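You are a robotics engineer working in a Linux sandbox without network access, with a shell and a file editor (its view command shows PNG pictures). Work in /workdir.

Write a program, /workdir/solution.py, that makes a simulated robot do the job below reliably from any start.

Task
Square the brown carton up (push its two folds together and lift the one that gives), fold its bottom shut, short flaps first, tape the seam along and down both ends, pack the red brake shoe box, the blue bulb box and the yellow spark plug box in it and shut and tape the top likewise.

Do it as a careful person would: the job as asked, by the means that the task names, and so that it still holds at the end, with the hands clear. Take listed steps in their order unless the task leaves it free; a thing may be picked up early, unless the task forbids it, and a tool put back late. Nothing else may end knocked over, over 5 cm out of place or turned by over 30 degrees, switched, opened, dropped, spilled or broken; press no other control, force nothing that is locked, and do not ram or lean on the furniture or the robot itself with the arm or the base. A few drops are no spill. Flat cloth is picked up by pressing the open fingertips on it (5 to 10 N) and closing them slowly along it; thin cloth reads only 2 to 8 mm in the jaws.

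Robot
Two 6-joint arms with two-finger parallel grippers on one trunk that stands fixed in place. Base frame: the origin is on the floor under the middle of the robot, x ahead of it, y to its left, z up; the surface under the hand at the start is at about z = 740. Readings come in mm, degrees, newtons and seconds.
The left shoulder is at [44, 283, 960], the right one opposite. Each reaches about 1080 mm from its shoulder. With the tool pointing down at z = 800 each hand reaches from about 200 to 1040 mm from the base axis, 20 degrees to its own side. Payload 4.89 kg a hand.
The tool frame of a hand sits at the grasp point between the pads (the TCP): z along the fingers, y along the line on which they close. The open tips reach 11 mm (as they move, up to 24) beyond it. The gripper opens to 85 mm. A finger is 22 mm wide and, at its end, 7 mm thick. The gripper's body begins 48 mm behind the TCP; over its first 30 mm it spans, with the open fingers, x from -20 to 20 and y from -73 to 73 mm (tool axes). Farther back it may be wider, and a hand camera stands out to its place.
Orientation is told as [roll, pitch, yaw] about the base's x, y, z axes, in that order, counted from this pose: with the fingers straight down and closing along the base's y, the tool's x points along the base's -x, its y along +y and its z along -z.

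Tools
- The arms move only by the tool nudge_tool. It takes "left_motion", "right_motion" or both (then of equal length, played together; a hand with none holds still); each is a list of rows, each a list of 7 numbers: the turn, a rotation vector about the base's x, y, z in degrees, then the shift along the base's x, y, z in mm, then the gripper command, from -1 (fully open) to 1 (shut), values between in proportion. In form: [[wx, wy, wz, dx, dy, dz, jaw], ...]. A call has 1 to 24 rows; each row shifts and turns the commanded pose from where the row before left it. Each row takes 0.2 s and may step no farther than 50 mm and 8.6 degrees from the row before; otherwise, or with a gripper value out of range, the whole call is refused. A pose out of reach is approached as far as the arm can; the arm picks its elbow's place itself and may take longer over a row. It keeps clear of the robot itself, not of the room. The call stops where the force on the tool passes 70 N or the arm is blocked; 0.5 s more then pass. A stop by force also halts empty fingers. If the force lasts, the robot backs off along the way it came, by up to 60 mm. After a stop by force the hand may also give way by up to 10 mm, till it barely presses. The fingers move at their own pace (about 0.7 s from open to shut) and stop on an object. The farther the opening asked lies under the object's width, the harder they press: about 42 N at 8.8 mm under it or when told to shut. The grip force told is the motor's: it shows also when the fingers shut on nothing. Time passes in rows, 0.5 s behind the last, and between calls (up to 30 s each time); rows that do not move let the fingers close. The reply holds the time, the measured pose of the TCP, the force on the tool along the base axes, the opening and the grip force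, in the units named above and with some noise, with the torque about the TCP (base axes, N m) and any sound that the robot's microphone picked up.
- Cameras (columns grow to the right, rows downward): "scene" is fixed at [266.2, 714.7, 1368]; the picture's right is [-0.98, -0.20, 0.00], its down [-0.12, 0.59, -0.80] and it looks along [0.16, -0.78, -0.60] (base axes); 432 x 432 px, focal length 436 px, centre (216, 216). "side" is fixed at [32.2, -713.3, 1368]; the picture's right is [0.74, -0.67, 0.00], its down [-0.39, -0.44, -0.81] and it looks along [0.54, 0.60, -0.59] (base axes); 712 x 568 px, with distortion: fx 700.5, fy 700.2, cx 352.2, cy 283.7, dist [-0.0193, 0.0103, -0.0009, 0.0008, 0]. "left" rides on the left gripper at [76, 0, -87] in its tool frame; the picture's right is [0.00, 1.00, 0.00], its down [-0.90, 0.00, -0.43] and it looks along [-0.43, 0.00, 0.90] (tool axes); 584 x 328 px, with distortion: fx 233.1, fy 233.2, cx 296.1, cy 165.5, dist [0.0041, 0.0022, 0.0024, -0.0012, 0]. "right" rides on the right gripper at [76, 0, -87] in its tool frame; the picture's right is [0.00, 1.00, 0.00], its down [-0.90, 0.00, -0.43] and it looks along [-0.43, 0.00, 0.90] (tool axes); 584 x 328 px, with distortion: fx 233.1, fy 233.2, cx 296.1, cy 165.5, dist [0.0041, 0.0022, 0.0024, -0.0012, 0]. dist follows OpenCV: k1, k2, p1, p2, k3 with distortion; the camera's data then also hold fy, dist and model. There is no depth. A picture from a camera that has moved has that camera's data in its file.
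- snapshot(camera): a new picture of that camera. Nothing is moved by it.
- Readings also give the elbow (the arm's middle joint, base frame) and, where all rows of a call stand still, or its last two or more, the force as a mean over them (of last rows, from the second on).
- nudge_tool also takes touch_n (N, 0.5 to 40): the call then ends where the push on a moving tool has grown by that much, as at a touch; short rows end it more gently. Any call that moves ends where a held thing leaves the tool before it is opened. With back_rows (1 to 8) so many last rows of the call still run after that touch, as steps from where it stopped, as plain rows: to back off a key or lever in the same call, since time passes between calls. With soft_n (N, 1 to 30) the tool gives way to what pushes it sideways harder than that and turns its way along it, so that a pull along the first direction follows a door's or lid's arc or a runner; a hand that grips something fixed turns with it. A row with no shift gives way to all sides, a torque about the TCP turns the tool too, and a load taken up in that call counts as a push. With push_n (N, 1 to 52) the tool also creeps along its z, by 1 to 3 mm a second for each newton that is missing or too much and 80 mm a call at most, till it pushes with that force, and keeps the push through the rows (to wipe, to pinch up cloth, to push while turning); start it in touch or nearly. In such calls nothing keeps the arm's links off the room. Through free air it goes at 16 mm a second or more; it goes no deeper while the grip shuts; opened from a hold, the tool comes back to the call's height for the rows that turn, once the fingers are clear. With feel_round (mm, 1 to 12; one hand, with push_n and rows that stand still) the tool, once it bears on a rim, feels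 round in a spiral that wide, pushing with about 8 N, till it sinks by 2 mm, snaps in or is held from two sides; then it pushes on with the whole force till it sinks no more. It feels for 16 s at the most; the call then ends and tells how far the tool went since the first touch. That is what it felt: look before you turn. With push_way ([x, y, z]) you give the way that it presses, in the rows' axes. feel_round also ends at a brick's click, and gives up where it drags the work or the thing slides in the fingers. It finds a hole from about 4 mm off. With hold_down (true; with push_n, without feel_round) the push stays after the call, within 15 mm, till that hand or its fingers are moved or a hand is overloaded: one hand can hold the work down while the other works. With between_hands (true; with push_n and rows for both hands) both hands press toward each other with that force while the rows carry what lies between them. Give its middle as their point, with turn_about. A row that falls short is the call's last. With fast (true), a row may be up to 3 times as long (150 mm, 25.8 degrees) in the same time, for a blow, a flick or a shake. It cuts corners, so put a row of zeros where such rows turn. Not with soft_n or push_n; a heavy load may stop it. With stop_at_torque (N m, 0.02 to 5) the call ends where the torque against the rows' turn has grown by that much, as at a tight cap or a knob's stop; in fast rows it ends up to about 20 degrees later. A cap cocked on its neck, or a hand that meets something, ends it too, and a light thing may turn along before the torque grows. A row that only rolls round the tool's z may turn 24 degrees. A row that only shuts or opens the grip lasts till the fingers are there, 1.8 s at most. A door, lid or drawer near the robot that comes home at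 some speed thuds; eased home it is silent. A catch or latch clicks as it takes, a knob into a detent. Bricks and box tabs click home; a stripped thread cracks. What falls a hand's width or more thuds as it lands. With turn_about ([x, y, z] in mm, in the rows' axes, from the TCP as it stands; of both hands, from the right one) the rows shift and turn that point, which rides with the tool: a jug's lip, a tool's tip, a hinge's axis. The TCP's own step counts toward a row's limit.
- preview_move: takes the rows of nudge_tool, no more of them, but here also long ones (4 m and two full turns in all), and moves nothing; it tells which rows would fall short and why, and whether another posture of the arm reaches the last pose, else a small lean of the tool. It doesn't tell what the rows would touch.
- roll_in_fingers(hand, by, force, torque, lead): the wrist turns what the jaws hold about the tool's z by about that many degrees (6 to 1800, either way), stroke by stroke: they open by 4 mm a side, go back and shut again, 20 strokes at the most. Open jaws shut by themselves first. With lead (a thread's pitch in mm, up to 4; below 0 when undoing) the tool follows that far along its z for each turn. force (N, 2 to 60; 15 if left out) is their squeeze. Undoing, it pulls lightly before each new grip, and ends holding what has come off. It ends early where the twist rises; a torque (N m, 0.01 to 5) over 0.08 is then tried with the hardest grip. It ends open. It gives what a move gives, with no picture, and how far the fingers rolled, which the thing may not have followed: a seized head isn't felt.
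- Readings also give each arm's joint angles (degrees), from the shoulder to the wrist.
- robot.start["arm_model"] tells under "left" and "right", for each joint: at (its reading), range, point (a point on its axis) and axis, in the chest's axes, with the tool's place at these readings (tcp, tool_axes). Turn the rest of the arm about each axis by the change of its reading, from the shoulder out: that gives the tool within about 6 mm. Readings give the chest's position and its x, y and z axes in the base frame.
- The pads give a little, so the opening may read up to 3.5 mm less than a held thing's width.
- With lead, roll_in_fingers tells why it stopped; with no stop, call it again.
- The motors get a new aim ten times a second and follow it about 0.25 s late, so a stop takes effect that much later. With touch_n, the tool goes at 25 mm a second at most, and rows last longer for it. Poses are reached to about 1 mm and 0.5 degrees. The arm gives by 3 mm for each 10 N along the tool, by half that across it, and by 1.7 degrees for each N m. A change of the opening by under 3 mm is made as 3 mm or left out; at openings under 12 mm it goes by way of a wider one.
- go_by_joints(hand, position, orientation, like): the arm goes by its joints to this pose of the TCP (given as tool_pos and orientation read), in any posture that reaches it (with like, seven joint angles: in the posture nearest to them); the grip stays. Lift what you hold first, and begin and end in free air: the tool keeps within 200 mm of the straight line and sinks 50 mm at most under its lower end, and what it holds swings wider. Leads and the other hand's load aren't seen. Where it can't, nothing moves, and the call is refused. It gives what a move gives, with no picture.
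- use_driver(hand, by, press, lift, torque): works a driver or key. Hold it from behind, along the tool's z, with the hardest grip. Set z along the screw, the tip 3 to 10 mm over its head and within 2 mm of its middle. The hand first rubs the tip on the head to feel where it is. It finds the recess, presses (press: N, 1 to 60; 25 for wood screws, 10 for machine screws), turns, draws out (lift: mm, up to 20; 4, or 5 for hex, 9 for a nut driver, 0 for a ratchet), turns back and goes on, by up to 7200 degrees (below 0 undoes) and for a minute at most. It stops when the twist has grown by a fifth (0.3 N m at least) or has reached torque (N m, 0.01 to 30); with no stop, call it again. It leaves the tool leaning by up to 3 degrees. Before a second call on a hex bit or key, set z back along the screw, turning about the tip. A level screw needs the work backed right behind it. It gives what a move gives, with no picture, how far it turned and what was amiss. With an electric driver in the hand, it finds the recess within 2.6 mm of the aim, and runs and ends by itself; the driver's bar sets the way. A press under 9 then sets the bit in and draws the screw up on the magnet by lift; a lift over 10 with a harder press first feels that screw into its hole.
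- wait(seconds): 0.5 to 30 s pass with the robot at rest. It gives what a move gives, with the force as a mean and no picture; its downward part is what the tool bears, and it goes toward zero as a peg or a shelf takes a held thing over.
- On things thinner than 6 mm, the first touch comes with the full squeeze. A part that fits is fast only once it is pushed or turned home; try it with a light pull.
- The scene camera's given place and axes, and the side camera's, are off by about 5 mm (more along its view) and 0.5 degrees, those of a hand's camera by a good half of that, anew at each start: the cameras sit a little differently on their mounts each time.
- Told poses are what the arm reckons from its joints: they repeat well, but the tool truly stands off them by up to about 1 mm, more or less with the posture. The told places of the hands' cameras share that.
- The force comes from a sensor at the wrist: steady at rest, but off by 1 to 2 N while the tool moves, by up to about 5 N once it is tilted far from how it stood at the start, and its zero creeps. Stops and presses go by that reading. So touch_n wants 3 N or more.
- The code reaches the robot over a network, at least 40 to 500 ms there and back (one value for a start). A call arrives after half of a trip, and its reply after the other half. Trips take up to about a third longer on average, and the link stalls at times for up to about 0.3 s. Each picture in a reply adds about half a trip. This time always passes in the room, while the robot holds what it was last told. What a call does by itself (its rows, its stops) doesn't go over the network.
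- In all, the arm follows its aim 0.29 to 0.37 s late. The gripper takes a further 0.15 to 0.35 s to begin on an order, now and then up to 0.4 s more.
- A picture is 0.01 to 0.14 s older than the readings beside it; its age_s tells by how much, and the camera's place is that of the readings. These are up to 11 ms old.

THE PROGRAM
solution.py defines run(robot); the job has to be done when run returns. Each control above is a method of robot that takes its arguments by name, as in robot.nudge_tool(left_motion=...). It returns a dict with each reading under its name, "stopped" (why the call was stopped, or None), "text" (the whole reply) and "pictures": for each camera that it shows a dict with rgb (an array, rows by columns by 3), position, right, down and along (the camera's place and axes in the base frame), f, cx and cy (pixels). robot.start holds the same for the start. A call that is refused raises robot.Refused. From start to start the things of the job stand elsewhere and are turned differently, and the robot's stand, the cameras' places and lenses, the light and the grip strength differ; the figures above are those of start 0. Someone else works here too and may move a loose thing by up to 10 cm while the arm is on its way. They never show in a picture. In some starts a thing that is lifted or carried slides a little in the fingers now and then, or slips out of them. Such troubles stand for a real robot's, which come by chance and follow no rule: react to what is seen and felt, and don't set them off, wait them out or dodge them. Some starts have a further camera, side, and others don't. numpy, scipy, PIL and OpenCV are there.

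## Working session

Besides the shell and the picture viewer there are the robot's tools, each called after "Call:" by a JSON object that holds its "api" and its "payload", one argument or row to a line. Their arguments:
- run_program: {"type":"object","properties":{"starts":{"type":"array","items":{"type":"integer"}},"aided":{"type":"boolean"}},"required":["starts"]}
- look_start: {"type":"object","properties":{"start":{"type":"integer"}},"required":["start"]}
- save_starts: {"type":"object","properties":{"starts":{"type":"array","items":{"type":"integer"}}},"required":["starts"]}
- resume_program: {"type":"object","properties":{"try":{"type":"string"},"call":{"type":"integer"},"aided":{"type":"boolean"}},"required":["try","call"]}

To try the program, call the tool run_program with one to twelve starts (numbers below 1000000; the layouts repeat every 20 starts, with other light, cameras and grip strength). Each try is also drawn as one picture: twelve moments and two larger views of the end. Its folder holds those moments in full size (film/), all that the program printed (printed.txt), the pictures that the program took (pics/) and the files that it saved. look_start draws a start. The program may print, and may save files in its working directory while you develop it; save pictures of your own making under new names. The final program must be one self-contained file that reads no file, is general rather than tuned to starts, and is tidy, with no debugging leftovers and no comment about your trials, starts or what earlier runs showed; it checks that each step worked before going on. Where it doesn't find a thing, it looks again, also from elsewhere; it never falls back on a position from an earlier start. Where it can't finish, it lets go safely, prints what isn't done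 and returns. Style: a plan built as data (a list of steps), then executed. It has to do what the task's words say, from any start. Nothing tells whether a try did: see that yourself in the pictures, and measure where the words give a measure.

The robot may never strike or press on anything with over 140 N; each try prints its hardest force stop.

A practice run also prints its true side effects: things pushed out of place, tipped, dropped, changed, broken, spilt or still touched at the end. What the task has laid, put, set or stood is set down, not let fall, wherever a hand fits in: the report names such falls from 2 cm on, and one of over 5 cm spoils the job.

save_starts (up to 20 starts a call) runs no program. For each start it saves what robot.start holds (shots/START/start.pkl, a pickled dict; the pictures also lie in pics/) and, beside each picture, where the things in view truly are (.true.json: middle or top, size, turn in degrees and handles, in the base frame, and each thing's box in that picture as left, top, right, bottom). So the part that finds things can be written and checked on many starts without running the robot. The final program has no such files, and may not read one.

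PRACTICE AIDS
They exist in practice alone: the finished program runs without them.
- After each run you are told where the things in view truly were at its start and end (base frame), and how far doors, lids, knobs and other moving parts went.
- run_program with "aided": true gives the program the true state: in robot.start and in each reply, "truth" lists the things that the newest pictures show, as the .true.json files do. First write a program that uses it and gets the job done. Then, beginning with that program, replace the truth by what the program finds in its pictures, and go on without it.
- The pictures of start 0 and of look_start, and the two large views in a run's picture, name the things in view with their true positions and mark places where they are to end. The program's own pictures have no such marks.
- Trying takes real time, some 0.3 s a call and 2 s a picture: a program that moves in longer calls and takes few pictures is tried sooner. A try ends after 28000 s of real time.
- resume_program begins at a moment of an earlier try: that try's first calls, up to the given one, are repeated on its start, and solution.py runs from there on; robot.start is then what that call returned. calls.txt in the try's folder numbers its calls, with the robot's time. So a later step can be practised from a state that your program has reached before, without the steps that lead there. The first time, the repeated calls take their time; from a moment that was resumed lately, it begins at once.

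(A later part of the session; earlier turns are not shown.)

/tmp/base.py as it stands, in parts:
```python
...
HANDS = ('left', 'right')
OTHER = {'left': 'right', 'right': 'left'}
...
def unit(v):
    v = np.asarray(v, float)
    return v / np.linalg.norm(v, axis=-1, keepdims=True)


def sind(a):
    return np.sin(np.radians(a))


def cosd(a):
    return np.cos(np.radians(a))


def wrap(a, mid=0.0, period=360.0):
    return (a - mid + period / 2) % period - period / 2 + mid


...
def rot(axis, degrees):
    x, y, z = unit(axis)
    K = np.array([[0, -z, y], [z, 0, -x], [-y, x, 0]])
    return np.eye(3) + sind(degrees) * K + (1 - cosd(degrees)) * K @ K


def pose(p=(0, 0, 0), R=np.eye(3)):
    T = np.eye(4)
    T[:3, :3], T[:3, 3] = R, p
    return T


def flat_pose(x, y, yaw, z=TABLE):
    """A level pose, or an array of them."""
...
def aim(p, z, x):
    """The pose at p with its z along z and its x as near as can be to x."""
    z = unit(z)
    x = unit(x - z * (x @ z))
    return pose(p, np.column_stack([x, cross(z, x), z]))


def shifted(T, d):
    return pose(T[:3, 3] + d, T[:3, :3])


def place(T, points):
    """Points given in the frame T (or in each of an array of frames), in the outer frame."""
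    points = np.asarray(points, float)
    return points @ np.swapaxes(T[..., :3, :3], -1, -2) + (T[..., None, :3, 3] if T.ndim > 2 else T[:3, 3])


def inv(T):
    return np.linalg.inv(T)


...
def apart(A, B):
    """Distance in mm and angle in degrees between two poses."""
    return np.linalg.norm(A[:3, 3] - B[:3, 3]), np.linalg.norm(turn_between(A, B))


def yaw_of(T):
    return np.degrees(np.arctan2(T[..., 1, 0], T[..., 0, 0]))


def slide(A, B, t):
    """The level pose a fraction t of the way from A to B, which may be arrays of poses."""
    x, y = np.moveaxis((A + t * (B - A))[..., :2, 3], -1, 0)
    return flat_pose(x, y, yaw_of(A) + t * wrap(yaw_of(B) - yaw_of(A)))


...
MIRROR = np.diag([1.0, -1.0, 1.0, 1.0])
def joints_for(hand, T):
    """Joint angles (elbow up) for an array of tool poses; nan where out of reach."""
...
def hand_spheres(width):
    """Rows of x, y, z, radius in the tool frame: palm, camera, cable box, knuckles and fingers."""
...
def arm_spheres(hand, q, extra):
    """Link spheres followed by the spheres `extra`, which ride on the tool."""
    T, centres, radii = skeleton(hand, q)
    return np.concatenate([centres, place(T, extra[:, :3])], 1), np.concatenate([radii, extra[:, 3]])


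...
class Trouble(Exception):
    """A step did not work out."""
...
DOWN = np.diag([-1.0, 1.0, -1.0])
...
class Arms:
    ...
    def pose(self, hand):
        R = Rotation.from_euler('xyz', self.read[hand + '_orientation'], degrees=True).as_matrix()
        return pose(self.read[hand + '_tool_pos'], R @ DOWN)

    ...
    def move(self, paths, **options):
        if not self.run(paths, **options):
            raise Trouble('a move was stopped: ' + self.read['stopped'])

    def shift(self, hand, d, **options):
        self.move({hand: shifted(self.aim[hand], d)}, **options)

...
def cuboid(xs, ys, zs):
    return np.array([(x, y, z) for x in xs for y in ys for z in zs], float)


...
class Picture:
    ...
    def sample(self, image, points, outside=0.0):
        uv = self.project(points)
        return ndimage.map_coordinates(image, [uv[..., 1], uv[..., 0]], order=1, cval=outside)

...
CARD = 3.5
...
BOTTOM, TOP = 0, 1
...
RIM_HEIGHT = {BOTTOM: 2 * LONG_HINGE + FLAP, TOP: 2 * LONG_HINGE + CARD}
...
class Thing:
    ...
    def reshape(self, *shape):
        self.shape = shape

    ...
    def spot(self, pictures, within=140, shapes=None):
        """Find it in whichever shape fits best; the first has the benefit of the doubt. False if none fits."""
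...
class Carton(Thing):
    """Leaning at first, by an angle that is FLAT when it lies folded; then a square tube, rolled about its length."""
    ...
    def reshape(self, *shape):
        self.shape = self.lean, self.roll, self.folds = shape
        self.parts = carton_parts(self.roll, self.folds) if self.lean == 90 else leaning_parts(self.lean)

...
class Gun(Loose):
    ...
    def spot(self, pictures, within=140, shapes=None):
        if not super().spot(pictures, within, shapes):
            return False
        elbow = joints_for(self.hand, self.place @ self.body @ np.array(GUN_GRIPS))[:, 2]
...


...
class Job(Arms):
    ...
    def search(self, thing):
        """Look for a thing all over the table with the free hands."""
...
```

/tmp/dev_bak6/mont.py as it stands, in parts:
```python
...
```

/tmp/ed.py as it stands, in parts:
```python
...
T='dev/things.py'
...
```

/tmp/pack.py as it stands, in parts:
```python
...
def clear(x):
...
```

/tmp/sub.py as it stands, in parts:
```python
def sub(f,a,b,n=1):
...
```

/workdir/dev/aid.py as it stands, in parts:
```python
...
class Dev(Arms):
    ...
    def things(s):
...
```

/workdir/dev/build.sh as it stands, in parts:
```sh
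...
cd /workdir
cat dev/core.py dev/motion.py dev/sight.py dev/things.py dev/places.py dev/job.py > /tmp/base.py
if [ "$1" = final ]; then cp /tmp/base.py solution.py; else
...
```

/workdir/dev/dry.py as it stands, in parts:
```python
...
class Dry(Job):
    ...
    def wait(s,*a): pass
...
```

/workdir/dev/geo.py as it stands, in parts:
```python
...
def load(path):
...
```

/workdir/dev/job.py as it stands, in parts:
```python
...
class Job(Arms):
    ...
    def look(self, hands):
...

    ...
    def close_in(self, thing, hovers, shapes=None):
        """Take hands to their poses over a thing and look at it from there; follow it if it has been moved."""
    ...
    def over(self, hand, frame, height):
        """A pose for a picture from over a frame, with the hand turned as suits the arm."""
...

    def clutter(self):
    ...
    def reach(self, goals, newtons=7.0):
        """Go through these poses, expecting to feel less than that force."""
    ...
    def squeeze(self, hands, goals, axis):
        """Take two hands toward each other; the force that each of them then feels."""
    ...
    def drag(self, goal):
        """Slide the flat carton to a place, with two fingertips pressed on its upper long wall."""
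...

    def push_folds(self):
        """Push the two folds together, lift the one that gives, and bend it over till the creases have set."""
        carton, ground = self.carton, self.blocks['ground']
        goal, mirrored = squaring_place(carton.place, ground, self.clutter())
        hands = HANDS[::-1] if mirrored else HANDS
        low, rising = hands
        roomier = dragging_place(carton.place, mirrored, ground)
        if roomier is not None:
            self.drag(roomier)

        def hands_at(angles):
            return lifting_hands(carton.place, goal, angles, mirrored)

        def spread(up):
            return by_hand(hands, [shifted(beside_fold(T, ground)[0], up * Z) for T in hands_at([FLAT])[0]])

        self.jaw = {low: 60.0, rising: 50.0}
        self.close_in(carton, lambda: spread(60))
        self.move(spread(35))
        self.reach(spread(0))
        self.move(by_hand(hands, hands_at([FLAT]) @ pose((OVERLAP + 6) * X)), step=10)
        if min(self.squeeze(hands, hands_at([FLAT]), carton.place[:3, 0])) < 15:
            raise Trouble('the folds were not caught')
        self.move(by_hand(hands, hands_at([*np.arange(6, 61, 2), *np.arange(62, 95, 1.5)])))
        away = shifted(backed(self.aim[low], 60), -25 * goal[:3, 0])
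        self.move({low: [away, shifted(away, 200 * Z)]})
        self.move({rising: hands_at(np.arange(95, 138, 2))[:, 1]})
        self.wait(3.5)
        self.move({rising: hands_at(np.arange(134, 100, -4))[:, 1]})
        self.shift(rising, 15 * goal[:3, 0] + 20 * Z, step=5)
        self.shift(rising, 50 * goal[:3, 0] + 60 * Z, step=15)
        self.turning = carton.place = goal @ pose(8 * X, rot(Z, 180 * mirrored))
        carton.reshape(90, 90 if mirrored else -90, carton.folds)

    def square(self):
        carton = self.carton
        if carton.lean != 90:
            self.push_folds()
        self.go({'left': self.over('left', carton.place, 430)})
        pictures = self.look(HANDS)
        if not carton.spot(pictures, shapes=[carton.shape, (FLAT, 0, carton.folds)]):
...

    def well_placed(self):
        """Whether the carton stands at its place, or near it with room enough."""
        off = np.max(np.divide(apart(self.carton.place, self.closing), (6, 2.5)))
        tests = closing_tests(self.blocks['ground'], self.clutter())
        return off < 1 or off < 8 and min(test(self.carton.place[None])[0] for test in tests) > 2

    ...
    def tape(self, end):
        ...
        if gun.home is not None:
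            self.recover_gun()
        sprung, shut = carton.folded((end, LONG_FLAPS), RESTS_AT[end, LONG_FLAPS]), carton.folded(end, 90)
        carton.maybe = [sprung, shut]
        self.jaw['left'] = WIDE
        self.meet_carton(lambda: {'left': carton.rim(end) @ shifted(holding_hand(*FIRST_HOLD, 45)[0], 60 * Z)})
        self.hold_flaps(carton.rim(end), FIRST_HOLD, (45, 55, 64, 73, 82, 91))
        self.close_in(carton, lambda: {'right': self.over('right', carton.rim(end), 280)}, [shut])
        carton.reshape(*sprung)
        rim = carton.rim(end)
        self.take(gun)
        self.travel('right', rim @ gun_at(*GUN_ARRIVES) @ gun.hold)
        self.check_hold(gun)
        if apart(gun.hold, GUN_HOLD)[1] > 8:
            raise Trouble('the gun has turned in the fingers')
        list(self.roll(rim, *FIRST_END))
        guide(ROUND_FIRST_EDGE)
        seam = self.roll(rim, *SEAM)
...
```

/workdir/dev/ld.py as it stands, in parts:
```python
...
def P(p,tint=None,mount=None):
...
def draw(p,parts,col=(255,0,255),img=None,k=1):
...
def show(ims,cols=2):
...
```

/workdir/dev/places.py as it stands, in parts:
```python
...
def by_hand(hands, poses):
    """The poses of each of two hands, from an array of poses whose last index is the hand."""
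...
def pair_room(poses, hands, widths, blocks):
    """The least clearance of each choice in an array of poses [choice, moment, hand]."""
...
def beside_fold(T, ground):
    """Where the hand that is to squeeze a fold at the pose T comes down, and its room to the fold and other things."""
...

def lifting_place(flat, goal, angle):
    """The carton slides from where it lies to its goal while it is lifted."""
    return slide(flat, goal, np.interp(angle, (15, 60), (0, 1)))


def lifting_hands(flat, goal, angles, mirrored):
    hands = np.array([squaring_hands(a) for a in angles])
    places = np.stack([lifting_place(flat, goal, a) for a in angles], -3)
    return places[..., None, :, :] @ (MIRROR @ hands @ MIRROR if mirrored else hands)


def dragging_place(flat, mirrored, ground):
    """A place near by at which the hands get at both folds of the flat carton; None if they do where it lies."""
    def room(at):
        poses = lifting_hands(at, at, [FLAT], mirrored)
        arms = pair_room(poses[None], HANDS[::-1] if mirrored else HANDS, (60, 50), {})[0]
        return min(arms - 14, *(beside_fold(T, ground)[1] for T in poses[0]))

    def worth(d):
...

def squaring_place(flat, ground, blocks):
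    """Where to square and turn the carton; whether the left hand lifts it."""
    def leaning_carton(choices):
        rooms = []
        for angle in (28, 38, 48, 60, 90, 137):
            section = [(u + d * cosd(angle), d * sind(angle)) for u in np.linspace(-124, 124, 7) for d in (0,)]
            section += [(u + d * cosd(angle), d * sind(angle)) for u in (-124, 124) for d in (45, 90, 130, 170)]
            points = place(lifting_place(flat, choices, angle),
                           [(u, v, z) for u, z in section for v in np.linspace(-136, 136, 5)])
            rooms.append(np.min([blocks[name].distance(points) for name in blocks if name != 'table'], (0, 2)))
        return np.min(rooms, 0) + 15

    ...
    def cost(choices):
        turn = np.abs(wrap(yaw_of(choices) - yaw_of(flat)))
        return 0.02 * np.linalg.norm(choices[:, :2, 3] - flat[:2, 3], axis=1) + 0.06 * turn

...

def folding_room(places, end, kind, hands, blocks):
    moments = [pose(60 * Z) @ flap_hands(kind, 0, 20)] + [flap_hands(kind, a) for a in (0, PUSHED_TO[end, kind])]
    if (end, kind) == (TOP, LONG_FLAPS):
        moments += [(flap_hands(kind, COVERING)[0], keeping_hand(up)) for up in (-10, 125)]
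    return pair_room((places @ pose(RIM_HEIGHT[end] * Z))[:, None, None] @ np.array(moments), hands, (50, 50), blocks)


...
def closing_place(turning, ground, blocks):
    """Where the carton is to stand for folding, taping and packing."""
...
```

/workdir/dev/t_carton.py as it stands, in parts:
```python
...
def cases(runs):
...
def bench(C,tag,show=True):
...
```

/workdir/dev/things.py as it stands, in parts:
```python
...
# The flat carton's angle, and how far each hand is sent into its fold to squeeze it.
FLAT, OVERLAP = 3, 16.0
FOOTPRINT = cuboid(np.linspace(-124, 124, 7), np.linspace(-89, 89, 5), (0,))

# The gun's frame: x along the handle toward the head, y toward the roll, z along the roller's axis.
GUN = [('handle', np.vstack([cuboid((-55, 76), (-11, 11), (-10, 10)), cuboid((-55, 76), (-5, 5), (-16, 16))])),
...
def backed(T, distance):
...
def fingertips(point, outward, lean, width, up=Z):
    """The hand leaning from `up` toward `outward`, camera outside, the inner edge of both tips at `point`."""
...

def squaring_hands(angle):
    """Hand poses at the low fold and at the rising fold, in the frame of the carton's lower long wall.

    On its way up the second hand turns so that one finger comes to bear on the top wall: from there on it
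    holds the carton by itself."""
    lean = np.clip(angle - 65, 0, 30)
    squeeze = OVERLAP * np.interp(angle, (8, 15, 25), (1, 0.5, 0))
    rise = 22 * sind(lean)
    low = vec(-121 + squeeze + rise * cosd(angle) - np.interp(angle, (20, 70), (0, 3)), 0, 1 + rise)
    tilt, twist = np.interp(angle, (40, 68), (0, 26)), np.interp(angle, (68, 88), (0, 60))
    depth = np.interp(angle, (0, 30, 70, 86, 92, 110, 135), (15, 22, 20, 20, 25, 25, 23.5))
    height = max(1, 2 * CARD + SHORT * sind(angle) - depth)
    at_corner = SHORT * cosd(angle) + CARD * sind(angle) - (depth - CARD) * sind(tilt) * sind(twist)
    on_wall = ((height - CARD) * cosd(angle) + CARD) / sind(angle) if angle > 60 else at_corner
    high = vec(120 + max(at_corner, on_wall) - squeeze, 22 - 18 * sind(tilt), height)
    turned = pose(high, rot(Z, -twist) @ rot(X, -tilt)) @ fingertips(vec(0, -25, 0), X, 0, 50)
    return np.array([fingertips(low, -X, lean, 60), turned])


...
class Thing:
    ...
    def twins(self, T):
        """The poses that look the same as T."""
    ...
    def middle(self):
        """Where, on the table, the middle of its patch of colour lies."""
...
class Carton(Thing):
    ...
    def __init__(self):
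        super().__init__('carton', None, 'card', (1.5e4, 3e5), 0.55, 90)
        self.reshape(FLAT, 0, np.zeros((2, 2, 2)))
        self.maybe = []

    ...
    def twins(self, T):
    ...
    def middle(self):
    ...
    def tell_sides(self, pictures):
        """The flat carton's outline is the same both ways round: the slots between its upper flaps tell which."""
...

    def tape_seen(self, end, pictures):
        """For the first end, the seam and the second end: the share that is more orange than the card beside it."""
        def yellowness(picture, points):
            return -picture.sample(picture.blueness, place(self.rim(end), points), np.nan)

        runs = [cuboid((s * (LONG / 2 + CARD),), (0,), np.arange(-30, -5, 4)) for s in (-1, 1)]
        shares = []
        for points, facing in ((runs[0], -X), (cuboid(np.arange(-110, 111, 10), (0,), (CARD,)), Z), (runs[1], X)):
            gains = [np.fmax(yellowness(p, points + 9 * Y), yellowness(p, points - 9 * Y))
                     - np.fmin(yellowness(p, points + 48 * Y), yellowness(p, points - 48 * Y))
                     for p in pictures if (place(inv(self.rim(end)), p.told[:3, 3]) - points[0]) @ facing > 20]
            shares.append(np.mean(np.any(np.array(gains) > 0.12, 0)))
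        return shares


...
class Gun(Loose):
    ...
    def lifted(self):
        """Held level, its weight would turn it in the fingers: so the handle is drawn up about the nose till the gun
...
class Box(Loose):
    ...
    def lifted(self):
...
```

```bash
cd /workdir; cat > /tmp/fe.py <<'E'
import re,glob,numpy as np
rows=[]
for f in sorted(glob.glob('runs/0[56][0-9]_start*/log.txt')):
    if f<'runs/055': continue
    L=open(f).read().split('\n'); last=None; held=False
    for l in L:
        if '] held' in l: held=True; last=None
        m=re.search(r'^\[(\d+) .*fit carton \(90,(\S+?),.*\) \((\d+), (-?\d+), (-?\d+)\) q(\S+) n(\d+) err \[(\S+), (\S+)\] (\S+)',l)
        if m and held: last=m
        if 'fit tape gun' in l and held and last:
            n,roll,x,y,yaw,q,N,ex,ey,ea=last.groups(); yaw=np.radians(float(yaw)); ex,ey,ea=map(float,(ex,ey,ea))
            lat=-ex*np.sin(yaw)+ey*np.cos(yaw); al=ex*np.cos(yaw)+ey*np.sin(yaw)
            rows.append((f[5:-8],n,roll,q,N,round(lat,1),round(al,1),ea,round(abs(lat)+125*abs(np.radians(ea)),1))); held=False
        if '==' in l: held=False
for r in sorted(rows,key=lambda r:-np.nan_to_num(r[-1]))[:22]: print(*r)
print(len(rows),np.nanpercentile([r[-1] for r in rows],[50,75,90,100]))
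E
python3 /tmp/fe.py; python3 dev/mont.py /tmp/m.png 2 584 runs/063_start82/c130l.png runs/063_start82/c131r.png runs/063_start82/c187l.png runs/063_start82/c188r.png; cat dev/t_carton.py dev/ld.py
```

```text
063_start82 131 -180 0.84 26344 7.1 -0.8 -3.5 14.8
055_start30 156 -180 0.85 28139 -6.6 3.0 -3.4 14.1
063_start66 375 0 0.86 27928 5.3 1.5 -2.5 10.8
058_start40 340 0 0.87 29047 5.8 -0.6 -2.0 10.2
058_start50 97 -180 0.88 27480 4.3 0.8 -2.6 10.0
058_start46 287 -180 0.85 27836 3.5 -1.5 -1.9 7.6
063_start72 114 -180 0.88 27783 -3.5 0.1 -1.6 7.0
058_start46 195 -180 0.85 27785 -3.3 1.0 -1.4 6.4
058_start52 199 -180 0.86 28343 3.5 0.8 -1.3 6.3
058_start46 526 0 0.88 28127 -2.0 1.4 -1.7 5.7
058_start49 351 0 0.86 27264 -3.0 -0.5 1.2 5.6
063_start55 441 0 0.89 28668 -2.3 1.4 -1.3 5.2
063_start61 377 0 0.89 27917 2.3 -0.2 -1.3 5.2
063_start82 466 0 0.84 27289 -2.0 2.0 -1.2 4.6
058_start49 103 -180 0.86 27575 -0.2 -1.2 1.8 4.1
058_start53 347 0 0.88 29105 2.0 0.1 -0.8 3.8
058_start40 98 -180 0.87 28147 -2.2 -0.4 -0.1 2.5
058_start45 377 0 0.88 28249 2.0 -0.8 -0.2 2.4
055_start25 99 -180 0.87 28271 1.9 -1.1 0.2 2.3
063_start55 127 -180 0.90 29417 1.2 -0.4 -0.5 2.3
063_start82 501 0 0.85 27620 -0.9 -1.2 0.5 2.0
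055_start36 113 -180 0.90 29061 0.7 -1.5 -0.5 1.8
39 [ 2.5   6.3  10.16 14.8 ]
# benchmark of carton fits on saved pictures with truth
exec(open('dev/ld.py').read()); import re,os
def cases(runs):
    out=[]
    for r in runs:
        log=open('runs/%s/log.txt'%r).read().split('\n'); last=None; step=0; done=set()
        for line in log:
            m=re.match(r'\[(\d+) .*== (\d+)',line)
            if m: step=int(m.group(2))
            m=re.match(r'\[(\d+) \d+s\]   fit carton \(90,(-?\d+),(\[.*?\])\) \((-?\d+), (-?\d+), (-?\d+)\)',line)
            if not m or m.group(1) in done: continue
            done.add(m.group(1)); n=int(m.group(1)); fs=['runs/%s/c%03dl'%(r,n-1),'runs/%s/c%03dr'%(r,n)]
            if not all(os.path.exists(f+'.png') for f in fs): continue
            T={}
            for f in fs: T.update({t['name'].replace('brown carton ',''):t for t in json.load(open(f+'.json'))['truth'] or []})
            if 'brown carton' not in T: continue
            if 'left wall' in T and 'right wall' in T: c=np.mean([T[w]['centre'] for w in('left wall','right wall')],0)
            elif 'back wall' in T: c=np.mean([T[w]['centre'] for w in('brown carton','back wall')],0)
            else: continue
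            folds=np.array(eval(m.group(3)),float).reshape(2,2,2)
            for e,nm in enumerate(('bottom','top')):
                for k,ns in enumerate((('left','right'),('front','back'))):
                    v=[T['%s %s flap'%(a,nm)]['now'] for a in ns if '%s %s flap'%(a,nm) in T]
                    if v and abs(np.mean(v)-folds[e,k,0])>25: folds[e,k]=np.mean(v)
            out.append((r,n,step,fs,(90,int(m.group(2)),folds),flat_pose(c[0],c[1],wrap(T['brown carton']['yaw'],-100,180))))
    return out
def bench(C,tag,show=True):
    E=[]; rng=np.random.default_rng(0)
    for r,n,step,fs,shape,T in C:
        c=Carton(); c.reshape(*shape); c.place=T@flat_pose(*rng.normal(0,(4,4,2)),z=0); F,tot,q=c.best_fit([P(f) for f in fs],140); F=min(c.twins(F),key=lambda t:apart(t,T)[1])
        e=(np.linalg.norm((F-T)[:2,3]),wrap(yaw_of(F)-yaw_of(T),0,180),q); E.append(e)
    E=np.array(E); print(tag,len(E),'mm med %.1f p90 %.1f max %.1f; deg med %.2f p90 %.2f max %.1f; q min %.2f med %.2f'%(*np.percentile(E[:,0],(50,90,100)),*np.percentile(np.abs(E[:,1]),(50,90,100)),*np.percentile(E[:,2],(0,50))),
        [(C[i][0][-2:],C[i][1],C[i][2],round(E[i,0]),round(float(E[i,1]),1)) for i in np.argsort(-E[:,0]-2*np.abs(E[:,1]))[:6]] if show else '',flush=True); return E
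import sys,json,pickle,time,glob; exec(open('/tmp/base.py').read())
def L(p):
    d=json.load(open(p+'.json')); d={k:(np.array(v) if k in('position','right','down','along','dist') else v) for k,v in d.items()}; d['rgb']=cv2.imread(p+'.png')[:,:,::-1].copy()
    d['hidden']=[]; h=d.get('hand')
    if h in HANDS and 'read' in d:
        r=d['read']; T=pose(r[h+'_tool_pos'],Rotation.from_euler('xyz',r[h+'_orientation'],degrees=True).as_matrix()@DOWN); w=r[h+'_grip_width']; H=hand_parts(w)
        if h=='left' and r[h+'_finger_force']>10:
            k=min(BOX_SIZES,key=lambda k:abs(BOX_SIZES[k][1]-w)); H+=[place(inv(box_grip(k,BOX_SIZES[k])),centred(BOX_SIZES[k]))]
        d['hidden']=[place(T,x) for x in H]
    return d
def P(p,tint=None,mount=None):
    d=L(p); q=Picture(d,np.array(d['tint']) if tint is None else tint,np.array(d['mount']) if mount is None else mount); q.d=d; q.T={t['name'].replace('brown carton ',''):t for t in d['truth'] or []}; return q
COL={'table':(0,160,0),'card':(200,150,90),'wood':(240,220,170),'tape':(255,120,0),'red':(255,0,0),'blue':(0,0,255),'yellow':(255,255,0),'grey':(70,70,70),'white':(255,255,255)}
def hueimg(p): return np.uint8(sum(p.hues[k][...,None]*np.array(c) for k,c in COL.items()).clip(0,255))
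def draw(p,parts,col=(255,0,255),img=None,k=1):
    img=cv2.resize(p.rgb,None,fx=k,fy=k,interpolation=cv2.INTER_CUBIC) if img is None else img
    for _,pts in parts: cv2.polylines(img,[cv2.convexHull(np.int32(np.clip(((p.project(pts)+.5)*k-.5)*16,-1e5,1e5)))],True,col,1,cv2.LINE_AA,4)
    return img
def show(ims,cols=2):
    ims=list(ims)
    while len(ims)%cols: ims.append(0*ims[0])
    cv2.imwrite('/tmp/m.png',np.vstack([np.hstack(ims[r:r+cols]) for r in range(0,len(ims),cols)])[:,:,::-1])
```

View /tmp/m.png

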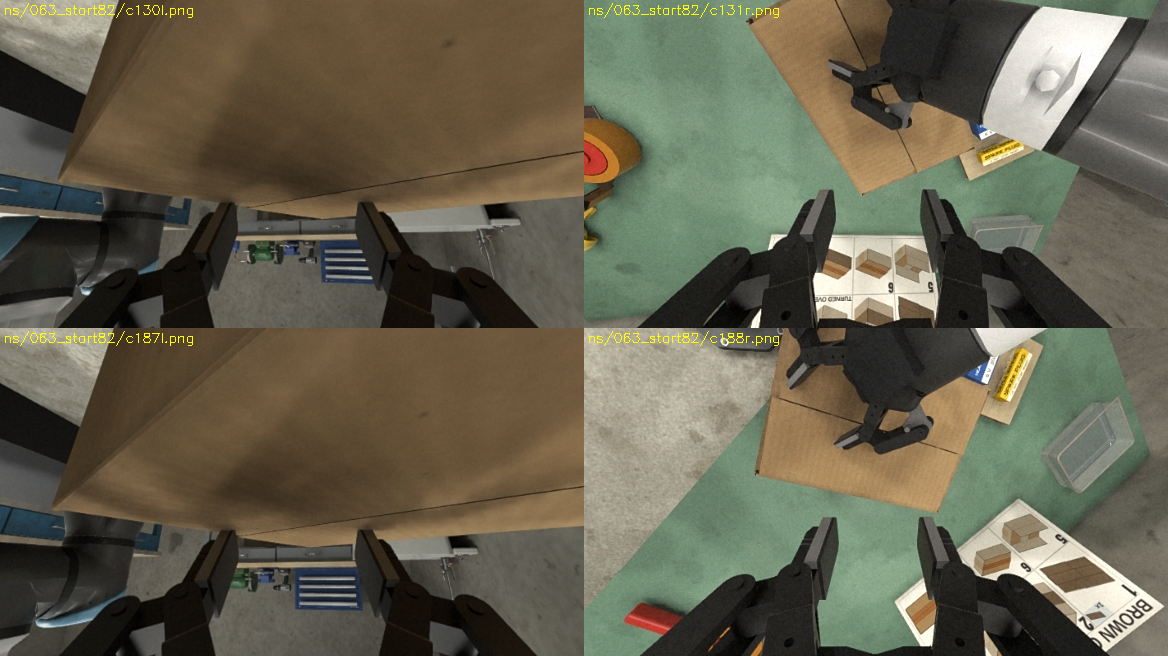

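```bash
cd /workdir; export OMP_NUM_THREADS=1; cat > /tmp/t1.py <<'E'
exec(open('dev/t_carton.py').read())
BALL=unit([p for p in cuboid(*[(-1,0,1)]*3) if p.any()])
L0=L; MASK=[0]
def L(p):
    d=L0(p); h=d.get('hand')
    if MASK[0] and h in HANDS:
        o=OTHER[h]; r=d['read']; T=pose(r[o+'_tool_pos'],Rotation.from_euler('xyz',r[o+'_orientation'],degrees=True).as_matrix()@DOWN)
        C,R=arm_spheres(o,joints_for(o,T[None]),hand_spheres(min(r[o+'_grip_width'],85)))
        d['hidden']+=[c+(q+MASK[0])*BALL for c,q in zip(C[0],R) if (c-d['position'])@d['along']>q+20]
    return d
if __name__=='__main__':
    runs=[os.path.basename(f) for f in sorted(glob.glob('runs/055_*')+glob.glob('runs/058_*')+glob.glob('runs/063_*'))]
    C=cases(runs); held=[]
    for c in C:
        r=json.load(open(c[3][0]+'.json'))['read']
        if r['left_wrist_force'][2]>15: held.append(c)
    print(len(C),len(held)); pickle.dump((C,held),open('/tmp/cases.pkl','wb'))
    for m in (0,4,10):
        MASK[0]=m; bench(held,'mask %d'%m)
    MASK[0]=4
    show([np.uint8(P(f).rgb*(0.4+0.6*P(f).clear[...,None])) for c in held[-6:] for f in c[3][1:]])
E
time python3 /tmp/t1.py
```

```text
441 45
mask 0 45 mm med 2.2 p90 4.9 max 7.3; deg med 0.63 p90 1.96 max 3.5; q min 0.84 med 0.87 [('82', 131, 5, 7, -3.5), ('30', 156, 5, 7, -3.4), ('40', 340, 12, 6, -2.0), ('66', 372, 12, 5, -2.2), ('50', 97, 5, 4, -2.6), ('30', 124, 5, 7, 0.9)]
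mask 4 45 mm med 2.2 p90 4.6 max 7.3; deg med 0.63 p90 1.87 max 3.4; q min 0.91 med 0.94 [('82', 131, 5, 7, -3.4), ('66', 375, 12, 5, -2.1), ('50', 97, 5, 4, -2.6), ('40', 340, 12, 6, -1.7), ('30', 124, 5, 6, 1.0), ('66', 372, 12, 5, -1.7)]
mask 10 45 mm med 2.2 p90 4.9 max 7.1; deg med 0.65 p90 1.82 max 3.4; q min 0.92 med 0.94 [('82', 131, 5, 7, -3.4), ('66', 375, 12, 5, -2.5), ('50', 97, 5, 5, -2.6), ('40', 340, 12, 6, -1.8), ('66', 372, 12, 5, -1.7), ('30', 124, 5, 7, 0.8)]
real	1m43.620s
user	1m33.745s
sys	0m3.298s
```

View /tmp/m.png

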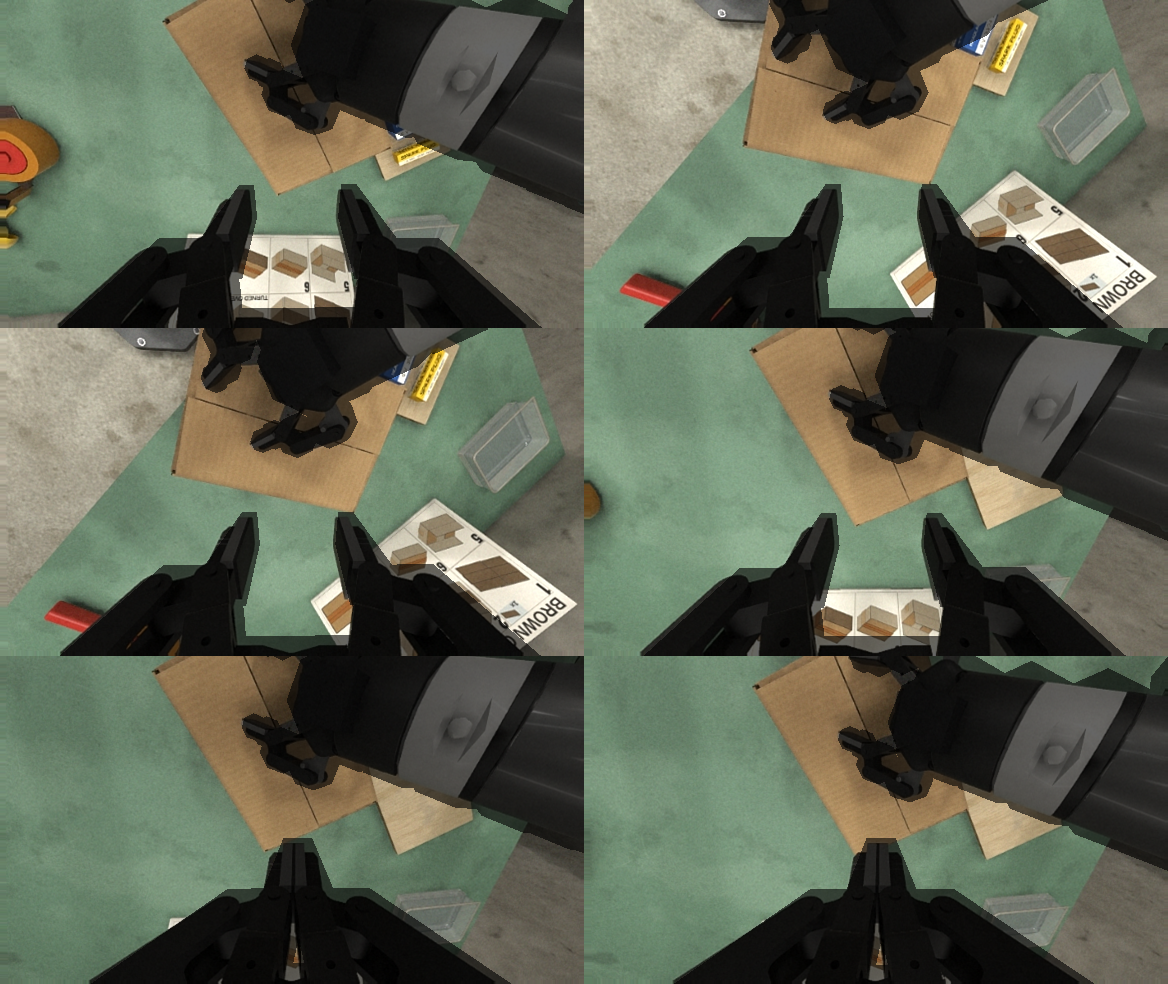

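```bash
cd /workdir; export OMP_NUM_THREADS=1; cat > /tmp/t2.py <<'E'
exec(open('dev/t_carton.py').read())
C,held=pickle.load(open('/tmp/cases.pkl','rb'))
def align(self,end,picture):
    trials=self.place@flat_pose(*cuboid((0,),np.arange(-13,13.1,0.5),np.arange(-5,5.1,0.25)).T,z=0)
    line=cuboid(np.arange(-116,117,4),(0,),(RIM_HEIGHT[end]+CARD,))
    on,*beside=(place(trials,line+d*Y) for d in (0,-4,4))
    card=np.minimum(*(picture.sample(picture.hues['card']*picture.clear,p) for p in beside))
    dark=np.minimum(*(picture.sample(picture.light,p) for p in beside))-picture.sample(picture.light,on)
    score=(card*np.clip(dark,0,0.3)).mean(1)
    return trials[np.argmax(score)],score.max(),np.percentile(score,80)
rng=np.random.default_rng(0); E=[]; ims=[]
for r,n,step,fs,shape,T in held:
    c=Carton(); c.reshape(*shape); c.place=T@flat_pose(*rng.normal(0,(4,4,2)),z=0); ps=[P(f) for f in fs]; c.spot(ps,shapes=[shape])
    t0=time.time(); F,s,s2=align(c,BOTTOM if step==5 else TOP,ps[1]); dt=time.time()-t0
    e=lambda F:(round((inv(T)@F)[1,3],1),round(float(wrap(yaw_of(F)-yaw_of(T),0,180)),1))
    print(r,n,step,*e(c.place),'->',*e(F),'along %.1f'%(inv(T)@F)[0,3],'score %.3f %.3f'%(s,s2),'%.2fs'%dt); E.append([*e(c.place),*e(F)])
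    if abs(e(F)[0])+2*abs(e(F)[1])>4: ims.append(draw(ps[1],[('',place(F,cuboid((-123,123),(0,88),(RIM_HEIGHT[step==12 and 1 or 0]+CARD,))))]))
E=np.abs(E); print(np.percentile(E[:,0]+2.2*E[:,1],(50,90,100)),np.percentile(E[:,2]+2.2*E[:,3],(50,90,100)))
if ims: show(ims[:6])
E
time python3 /tmp/t2.py
```

```text
055_start25 99 5 1.9 0.2 -> 0.9 -0.8 along -1.1 score 0.214 0.044 0.09s
055_start30 97 5 0.4 0.4 -> -0.1 -0.3 along -3.2 score 0.215 0.045 0.09s
055_start30 124 5 0.1 0.9 -> -0.4 0.6 along -6.5 score 0.202 0.042 0.09s
055_start30 156 5 6.8 -3.4 -> -0.7 -0.4 along -3.1 score 0.185 0.027 0.08s
055_start31 116 5 1.2 -0.2 -> -0.3 -0.7 along 0.3 score 0.210 0.042 0.08s
055_start36 113 5 0.7 -0.5 -> 0.2 -0.0 along -1.6 score 0.192 0.038 0.09s
058_start40 98 5 2.2 -0.1 -> 1.2 -0.6 along 0.4 score 0.215 0.043 0.09s
058_start40 340 12 5.8 -2.0 -> 2.8 0.0 along -0.6 score 0.213 0.039 0.10s
058_start45 110 5 -0.4 0.5 -> -0.9 -0.3 along -3.0 score 0.215 0.046 0.09s
058_start45 113 5 -0.0 0.3 -> -0.5 -0.2 along -2.8 score 0.215 0.046 0.10s
058_start45 377 12 2.0 -0.2 -> 0.5 0.6 along -0.8 score 0.215 0.045 0.09s
058_start46 99 5 0.6 0.4 -> 0.6 0.6 along -1.9 score 0.178 0.036 0.09s
058_start46 195 5 3.3 -1.3 -> -6.7 3.2 along -1.0 score 0.001 0.000 0.08s
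058_start46 287 5 3.5 -1.9 -> -4.0 -1.7 along -1.6 score 0.002 0.000 0.09s
058_start46 526 12 2.0 -1.7 -> 1.0 -0.4 along -1.4 score 0.189 0.035 0.09s
058_start49 103 5 -0.2 1.8 -> -1.2 0.3 along -1.2 score 0.223 0.044 0.09s
058_start49 351 12 3.0 1.2 -> -0.0 0.4 along 0.4 score 0.218 0.046 0.08s
058_start50 97 5 4.2 -2.6 -> 1.2 -0.1 along 0.9 score 0.210 0.037 0.09s
058_start50 154 5 -0.5 -0.2 -> -0.0 -0.2 along -1.0 score 0.180 0.037 0.06s
058_start50 392 12 0.2 -0.1 -> 2.2 0.7 along 1.3 score 0.211 0.044 0.09s
058_start52 108 5 0.9 0.1 -> 1.4 -0.4 along 0.9 score 0.205 0.041 0.09s
058_start52 195 5 3.5 -1.2 -> -1.0 0.0 along 0.6 score 0.164 0.034 0.09s
058_start52 199 5 3.5 -1.2 -> -1.0 0.0 along -0.1 score 0.161 0.034 0.09s
058_start53 105 5 0.2 0.3 -> -0.8 -0.7 along 0.3 score 0.214 0.044 0.09s
058_start53 347 12 2.0 -0.7 -> -0.5 -0.2 along 0.1 score 0.211 0.045 0.09s
063_start55 124 5 1.0 -0.5 -> 1.0 -0.0 along -0.9 score 0.167 0.033 0.09s
063_start55 127 5 1.1 -0.6 -> 0.6 -0.1 along -0.5 score 0.165 0.034 0.10s
063_start55 441 12 2.8 -1.8 -> 1.3 -0.0 along -1.7 score 0.180 0.031 0.09s
063_start56 104 5 -0.5 0.6 -> -1.0 0.1 along -0.5 score 0.213 0.045 0.09s
063_start56 338 12 0.9 -0.3 -> -0.1 0.4 along 0.2 score 0.217 0.045 0.09s
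063_start58 113 5 1.2 0.7 -> 0.2 -0.1 along -1.4 score 0.160 0.033 0.09s
063_start58 353 12 3.8 -1.9 -> 0.3 -0.4 along -0.3 score 0.175 0.033 0.09s
063_start61 123 5 0.9 0.4 -> 0.9 -0.1 along -0.8 score 0.216 0.045 0.09s
063_start61 377 12 2.3 -1.3 -> 2.3 -0.3 along -0.1 score 0.221 0.046 0.06s
063_start66 103 5 1.9 0.2 -> 0.9 -0.3 along -0.6 score 0.196 0.039 0.06s
063_start66 372 12 5.0 -2.2 -> 1.5 -0.2 along 1.6 score 0.200 0.035 0.06s
063_start66 375 12 3.6 -0.9 -> 1.6 -0.4 along 2.3 score 0.207 0.040 0.08s
063_start72 114 5 3.4 -1.6 -> 1.9 -0.1 along -0.0 score 0.213 0.043 0.05s
063_start72 353 12 1.1 -0.3 -> 2.6 -0.0 along -0.1 score 0.218 0.048 0.06s
063_start82 131 5 7.2 -3.5 -> 1.2 -0.5 along -0.7 score 0.162 0.022 0.08s
063_start82 185 5 0.3 0.1 -> -0.2 -0.4 along 1.7 score 0.175 0.034 0.08s
063_start82 188 5 0.0 0.3 -> 0.0 -0.5 along 1.5 score 0.160 0.031 0.08s
063_start82 466 12 1.9 -1.1 -> 1.4 -0.4 along 1.8 score 0.145 0.029 0.08s
063_start82 498 12 -0.7 0.7 -> 1.3 -0.3 along 3.6 score 0.142 0.030 0.07s
063_start82 501 12 -0.9 0.5 -> 1.1 -0.5 along -0.8 score 0.148 0.030 0.06s
[ 2.42   9.096 14.9  ] [ 1.72   2.744 13.74 ]
real	0m34.875s
user	0m34.516s
sys	0m0.582s
```

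```bash
cd /workdir; export OMP_NUM_THREADS=1; cat /tmp/sub.py; cat > /tmp/e1.py <<'E'
exec(open('/tmp/sub.py').read())
sub('dev/things.py','''FLAT, OVERLAP = 3, 16.0
''','''FLAT, OVERLAP = 3, 16.0
# The angles at which its walls may come to rest once they have been lifted.
LEANS = (FLAT, 15, 28, 41, 54, 67, 90)
''')
sub('dev/things.py','def squaring_hands(angle):','def squaring_hands(angle, mirrored):')
sub('dev/things.py','''    On its way up the second hand turns so that one finger comes to bear on the top wall: from there on it
    holds the carton by itself."""''','''    On its way up the second hand takes one finger off the fold, raises it and swings it over the top wall.
    Pressing with that one, it holds the carton by itself."""''')
sub('dev/things.py','''    tilt, twist = np.interp(angle, (40, 68), (0, 26)), np.interp(angle, (68, 88), (0, 60))
    depth = np.interp(angle, (0, 30, 70, 86, 92, 110, 135), (15, 22, 20, 20, 25, 25, 23.5))
''','''    tilt, twist = np.interp(angle, (42, 66), (0, 30)), np.interp(angle, (34, 42, 66, 88), (0, -8, -8, 60))
    depth = np.interp(angle, (0, 30, 86, 93, 100, 112, 135), (15, 22, 22, 32, 32, 28, 26.5))
''')
sub('dev/things.py','''    return np.array([fingertips(low, -X, lean, 60), turned])
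''','''    hands = np.array([fingertips(low, -X, lean, 60), turned])
    return MIRROR @ hands @ MIRROR if mirrored else hands
''')
sub('dev/things.py','self.reshape(FLAT, 0, np.zeros((2, 2, 2)))','self.reshape(FLAT, -90, np.zeros((2, 2, 2)))')
sub('dev/things.py','''    def tape_seen(self''','''    def align_seam(self, end, picture):
        """Correct its place by the dark line between the shut long flaps, unless tape hides that."""
        places = self.place @ flat_pose(*cuboid((0,), np.linspace(-14, 14, 57), np.linspace(-5, 5, 41)).T, z=0)
        line = cuboid(np.arange(-116, 117, 4), (0,), (RIM_HEIGHT[end] + CARD,))
        seam, *sides = (place(places, line + d * Y) for d in (0, -4, 4))
        card, light = (np.minimum(*[picture.sample(layer, points) for points in sides])
                       for layer in (picture.hues['card'] * picture.clear, picture.light))
        darkness = (card * np.clip(light - picture.sample(picture.light, seam), 0, 0.3)).mean(1)
        if darkness.max() > 0.07:
            self.place = places[np.argmax(darkness)]

    def tape_seen(self''')
sub('dev/places.py','''def lifting_place(flat, goal, angle):
    """The carton slides from where it lies to its goal while it is lifted."""
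    return slide(flat, goal, np.interp(angle, (15, 60), (0, 1)))


def lifting_hands(flat, goal, angles, mirrored):
    hands = np.array([squaring_hands(a) for a in angles])
    places = np.stack([lifting_place(flat, goal, a) for a in angles], -3)
    return places[..., None, :, :] @ (MIRROR @ hands @ MIRROR if mirrored else hands)
''','''def lifting_place(carton, goal, angle):
    """The carton slides from where it lies to its goal while it is lifted."""
    return slide(carton.place, goal, np.interp(angle, (carton.lean + 12, min(carton.lean + 57, 88)), (0, 1)))


def lifting_hands(carton, goal, angles, mirrored):
    places = np.stack([lifting_place(carton, goal, a) for a in angles], -3)
    return places[..., None, :, :] @ np.array([squaring_hands(a, mirrored) for a in angles])
''')
sub('dev/places.py','''        poses = lifting_hands(at, at, [FLAT], mirrored)
        arms = pair_room(poses[None], HANDS[::-1] if mirrored else HANDS, (60, 50), {})[0]
        return min(arms - 14, *(beside_fold(T, ground)[1] for T in poses[0]))
''','''        poses = at @ squaring_hands(FLAT, mirrored)
        arms = pair_room(poses[None, None], HANDS[::-1] if mirrored else HANDS, (60, 50), {})[0]
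        return min(arms - 14, *(beside_fold(T, ground)[1] for T in poses))
''')
s=open('dev/places.py').read(); a=s.index('def squaring_place'); b=s.index('def folding_room'); t=s[a:b]
t=t.replace('def squaring_place(flat,','def squaring_place(carton,').replace('lifting_place(flat,','lifting_place(carton,').replace('lifting_hands(flat,','lifting_hands(carton,').replace('yaw_of(flat)','yaw_of(carton.place)').replace('flat[:2, 3]','carton.place[:2, 3]')
t=t.replace('''            section = [(u + d * cosd(angle), d * sind(angle)) for u in np.linspace(-124, 124, 7) for d in (0,)]
''','''            section = [(u, 0) for u in np.linspace(-124, 124, 7)]
''')
open('dev/places.py','w').write(s[:a]+t+s[b:])
s=open('dev/job.py').read(); a=s.index('    def push_folds'); b=s.index('    def well_placed')
open('dev/job.py','w').write(s[:a]+'''    def push_folds(self):
        """Push the two folds together, lift the one that gives, and bend it over till the creases have set."""
        carton, ground = self.carton, self.blocks['ground']
        goal, mirrored = squaring_place(carton, ground, self.clutter())
        hands = HANDS[::-1] if mirrored else HANDS
        low, rising = hands
        flat, first = carton.lean == FLAT, max(carton.lean - 7, FLAT)
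        roomier = dragging_place(carton.place, mirrored, ground) if flat else None
        if roomier is not None:
            self.drag(roomier)

        def hands_at(angles):
            return lifting_hands(carton, goal, angles, mirrored)

        def spread(up):
            return by_hand(hands, [shifted(beside_fold(T, ground)[0], up * Z) for T in hands_at([first])[0]])

        self.jaw = {low: 60.0, rising: 50.0}
        self.close_in(carton, lambda: spread(60), [carton.shape])
        self.move(spread(35))
        self.reach(spread(0))
        self.move(by_hand(hands, hands_at([first]) @ pose((OVERLAP + 6) * X)), step=10)
        if min(self.squeeze(hands, hands_at([first]), carton.place[:3, 0])) < 15 and flat:
            raise Trouble('the folds were not caught')
        self.turning = goal @ pose(8 * X, rot(Z, 180 * mirrored))
        carton.maybe = [(lean, carton.roll, carton.folds) for lean in LEANS]
        self.move(by_hand(hands, hands_at([*np.arange(first + 3, 61, 2), *np.arange(62, 96, 1.5)])))
        away = shifted(backed(self.aim[low], 60), -25 * goal[:3, 0])
        self.move({low: [away, shifted(away, 200 * Z)], rising: hands_at([96, 97])[:, 1]})
        self.move({rising: hands_at(np.arange(99, 138, 2))[:, 1]})
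        self.wait(3.5)
        self.move({rising: hands_at(np.arange(134, 112, -4))[:, 1]})
        self.shift(rising, 50 * goal[:3, 0] + 35 * Z, step=10)
        self.shift(rising, 50 * goal[:3, 0] + 65 * Z, step=15)
        carton.place = goal @ pose(8 * X)
        carton.reshape(*carton.maybe[-1])

    def square(self):
        carton = self.carton

        def seen_square():
            self.close_in(carton, lambda: {'left': self.over('left', carton.place @ pose(carton.middle()), 430)})
            if carton.lean == FLAT:
                carton.tell_sides(self.look(HANDS))
            return carton.lean == 90

        if not (carton.maybe and seen_square()):
            self.push_folds()
            if not seen_square():
                raise Trouble('the carton has not stayed square')
        carton.maybe = []
        if apart(carton.place, self.turning)[1] > 90:
            carton.place = carton.twins(carton.place)[1]
            carton.reshape(carton.lean, -carton.roll, carton.folds)
        self.closing = closing_place(self.turning, self.blocks['ground'], self.clutter())

'''+s[b:])
sub('dev/job.py','''        carton.reshape(*sprung)
        rim''','''        carton.align_seam(end, *self.look(['right']))
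        carton.reshape(*sprung)
        rim''')
E
python3 /tmp/e1.py; cat dev/dry.py
```

```text
def sub(f,a,b,n=1):
    s=open(f).read(); assert a in s,(f,a); open(f,'w').write(s.replace(a,b) if n==0 else s.replace(a,b,n))
# kinematic dry run of the whole plan on the recorded layouts (no physics, no pictures)
import os,sys,time,pickle,warnings,traceback; warnings.simplefilter('ignore'); exec(open('/tmp/base.py').read())
W=pickle.load(open('dev/worlds.pkl','rb')); LAY=pickle.load(open('dev/layouts.pkl','rb'))
NAME={'red':'red brake shoe box','blue':'blue bulb box','yellow':'yellow spark plug box'}
xy=lambda T:(round(T[0,3]),round(T[1,3]),round(float(yaw_of(T))))
class R:
    class Refused(Exception): pass
    start={h+k:v for h in HANDS for k,v in (('_tool_pos',REST[h][:3,3]),('_orientation',[0,0,0]),('_finger_force',0),('_grip_width',85))}
class Dry(Job):
    def __init__(s,n,seed=0,moves=()):
        super().__init__(R); s.n=n; s.low={}; s.rows=0; s.rng=np.random.default_rng(seed); s.moves=dict(moves); s.target=None; s.carries=0
    def survey(s):
        w=W[s.n]; g=Ground.__new__(Ground); g.__dict__.update(w['ground']); g.table=Block(*g.table)
        s.blocks.update({'ground':g,'leaflet':Block(w['L']@LEAFLET_FOOT@pose((10,0,149)),(10,210,149)),'shelf':Block(pose((g.back-100,0,1475)),(200,1000,100))})
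        s.carton.place=w['C']; s.gun.place=flat_pose(*xy(w['G']))
        for k,b in s.boxes.items(): u=LAY[s.n][NAME[k]]; b.place=flat_pose(*u['centre'][:2],u['yaw'])
        s.gun.spot([])
        for t in (s.carton,s.gun,*s.boxes.values()): s.blocks[t.name]=t
        for h in HANDS: s.aim[h]=survey_views(h)[-1]
    def pose(s,h): return s.aim[h] if hasattr(s,'aim') else REST[h]
    def width(s,h): return getattr(s,'w',{}).get(h,85) if not hasattr(s,'jaw') else max(s.jaw[h],s.target.width if s.target is not None and s.target.hand==h and s.jaw[h]<s.target.width else 0)
    def force(s,h): return vec(20,20,0)*0+s.f
    f=np.zeros(3)
    def wait(s,*a): pass
    def look(s,h): return []
    def squeeze(s,hands,goals,axis): s.move(by_hand(hands,goals)); return [20,20]
    def hold_down(s,h,n): s.holding_down.add(h)
    def check_hold(s,t): pass
    def holds(s,t): return True
    def take(s,t): s.target=t; super().take(t)
    def carry(s,*a):
        s.carries+=1; s.cl=getattr(s,'cl',[])+[(s.step,int(a[1]),int(a[2]),round(carrying_room(s.carton.place,a[0][None],s.carton.roll,a[1],a[2],s.carton.folds,s.clutter())[0]))]; s.f=vec(20,20,0)*np.sign(a[0][:3,0]); super().carry(*a); s.f=np.zeros(3); s.carton.place=s.carton.place@flat_pose(*s.rng.normal(0,(2,2,1)),z=0)
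    def hold_flaps(s,rim,hold,angles):
        super().hold_flaps(rim,hold,angles)
        if len(angles)>1: s.carton.place=s.carton.place@flat_pose(1,-3,3,z=0)
    def close_in(s,thing,*a):
        key=(s.step,thing.name)
        if key in s.moves: thing.jump=s.moves.pop(key)
        super().close_in(thing,*a)
    def touch(s,hand,goal,n=4,step=4):
        left={4:24,3.5:12}.get(n,0); d=apart(s.aim[hand],goal)[0]; s.move({hand:blend(s.aim[hand],goal,max(0,1-left/max(d,1e-6)))}); return left
    def roll(s,*a):
        for p in super().roll(*a): s.sounds+='rip'*2; yield p
    def run(s,paths,step=45,turn=8,**o):
        s.sounds+='rip'; s.holding_down-=set(paths)
        paths={h:[p] if np.ndim(p)==2 else list(p) for h,p in paths.items()}; P={h:[] for h in HANDS}
        for goals in zip(*paths.values()):
            goals={**s.aim,**dict(zip(paths,goals))}; n=int(max(np.max(np.divide(apart(s.aim[h],goals[h]),(25,6))) for h in HANDS))+1
            s.rows+=int(max(np.max(np.divide(apart(s.aim[h],goals[h]),(step,turn)))-1e-6 for h in HANDS))+1
            for h in HANDS: P[h]+=[blend(s.aim[h],goals[h],(i+1)/n) for i in range(n)]
            s.aim=goals
        bodies=[]
        for h in HANDS:
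            q=joints_for(h,np.array(P[h])); bodies.append(arm_spheres(h,q,s.spheres(h)))
            if h not in paths: continue
            B={k:v for k,v in s.blocks.items() if k in('leaflet','shelf') or (k=='ground' or k=='tape gun') and not(s.target is not None and s.target.hand==h) or s.travelling}
            for k,v in clearances(h,q,s.spheres(h),B).items(): s.lowest(h[0]+'.'+k+('%d'%(1+np.minimum(q-JOINT_RANGE[:,0],JOINT_RANGE[:,1]-q).min(0).argmin()) if k=='joints' else '')+'*'*s.travelling,v.min())
            if np.isnan(q).any(): s.read['stopped']='reach'; return False
        s.lowest('arms',gap(*bodies).min()); return True
    travelling=False
    def travel(s,*a):
        s.travelling=True
        try: super().travel(*a)
        finally: s.travelling=False
    def lowest(s,k,v): s.low[k]=min(s.low.get(k,1e9),v)
def spot(t,pictures,within=140,shapes=None):
    if shapes: t.reshape(*shapes[0])
    if getattr(t,'jump',None) is not None: t.place=shifted(t.place,t.jump[:2]@np.eye(3)[:2])@pose(R=rot(Z,t.jump[2])); t.jump=None
    return True
Thing.spot=Box.spot=spot;  Carton.tape_seen=lambda *a:[1]
def dry(n,seed=0,moves=(),limit=6):
    j=Dry(n,seed,moves); t0=time.time(); o=[]
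    for k,(name,step,*a) in enumerate(PLAN):
        j.step=k; j.low={}; j.target=None
        try: (j.survey if k==0 else lambda:step(j,*a))()
        except Trouble as e: o.append('%d: FAIL %s @%s'%(k,e,[f.name for f in traceback.extract_tb(sys.exc_info()[2])][2:5])); break
        finally:
            low={a:round(v) for a,v in j.low.items() if v<limit}
            if low: o.append('%d:%s'%(k,str(low).replace("'",'').replace(' ','')))
    print(n,xy(j.turning) if j.turning is not None else '',xy(j.closing) if j.closing is not None else '','c%d r%d %.0fs'%(j.carries,j.rows,time.time()-t0),' '.join(o),str(getattr(j,'cl','')).replace(' ',''),flush=True)
if __name__=='__main__':
    for n in map(int,sys.argv[1:]): dry(n)
```

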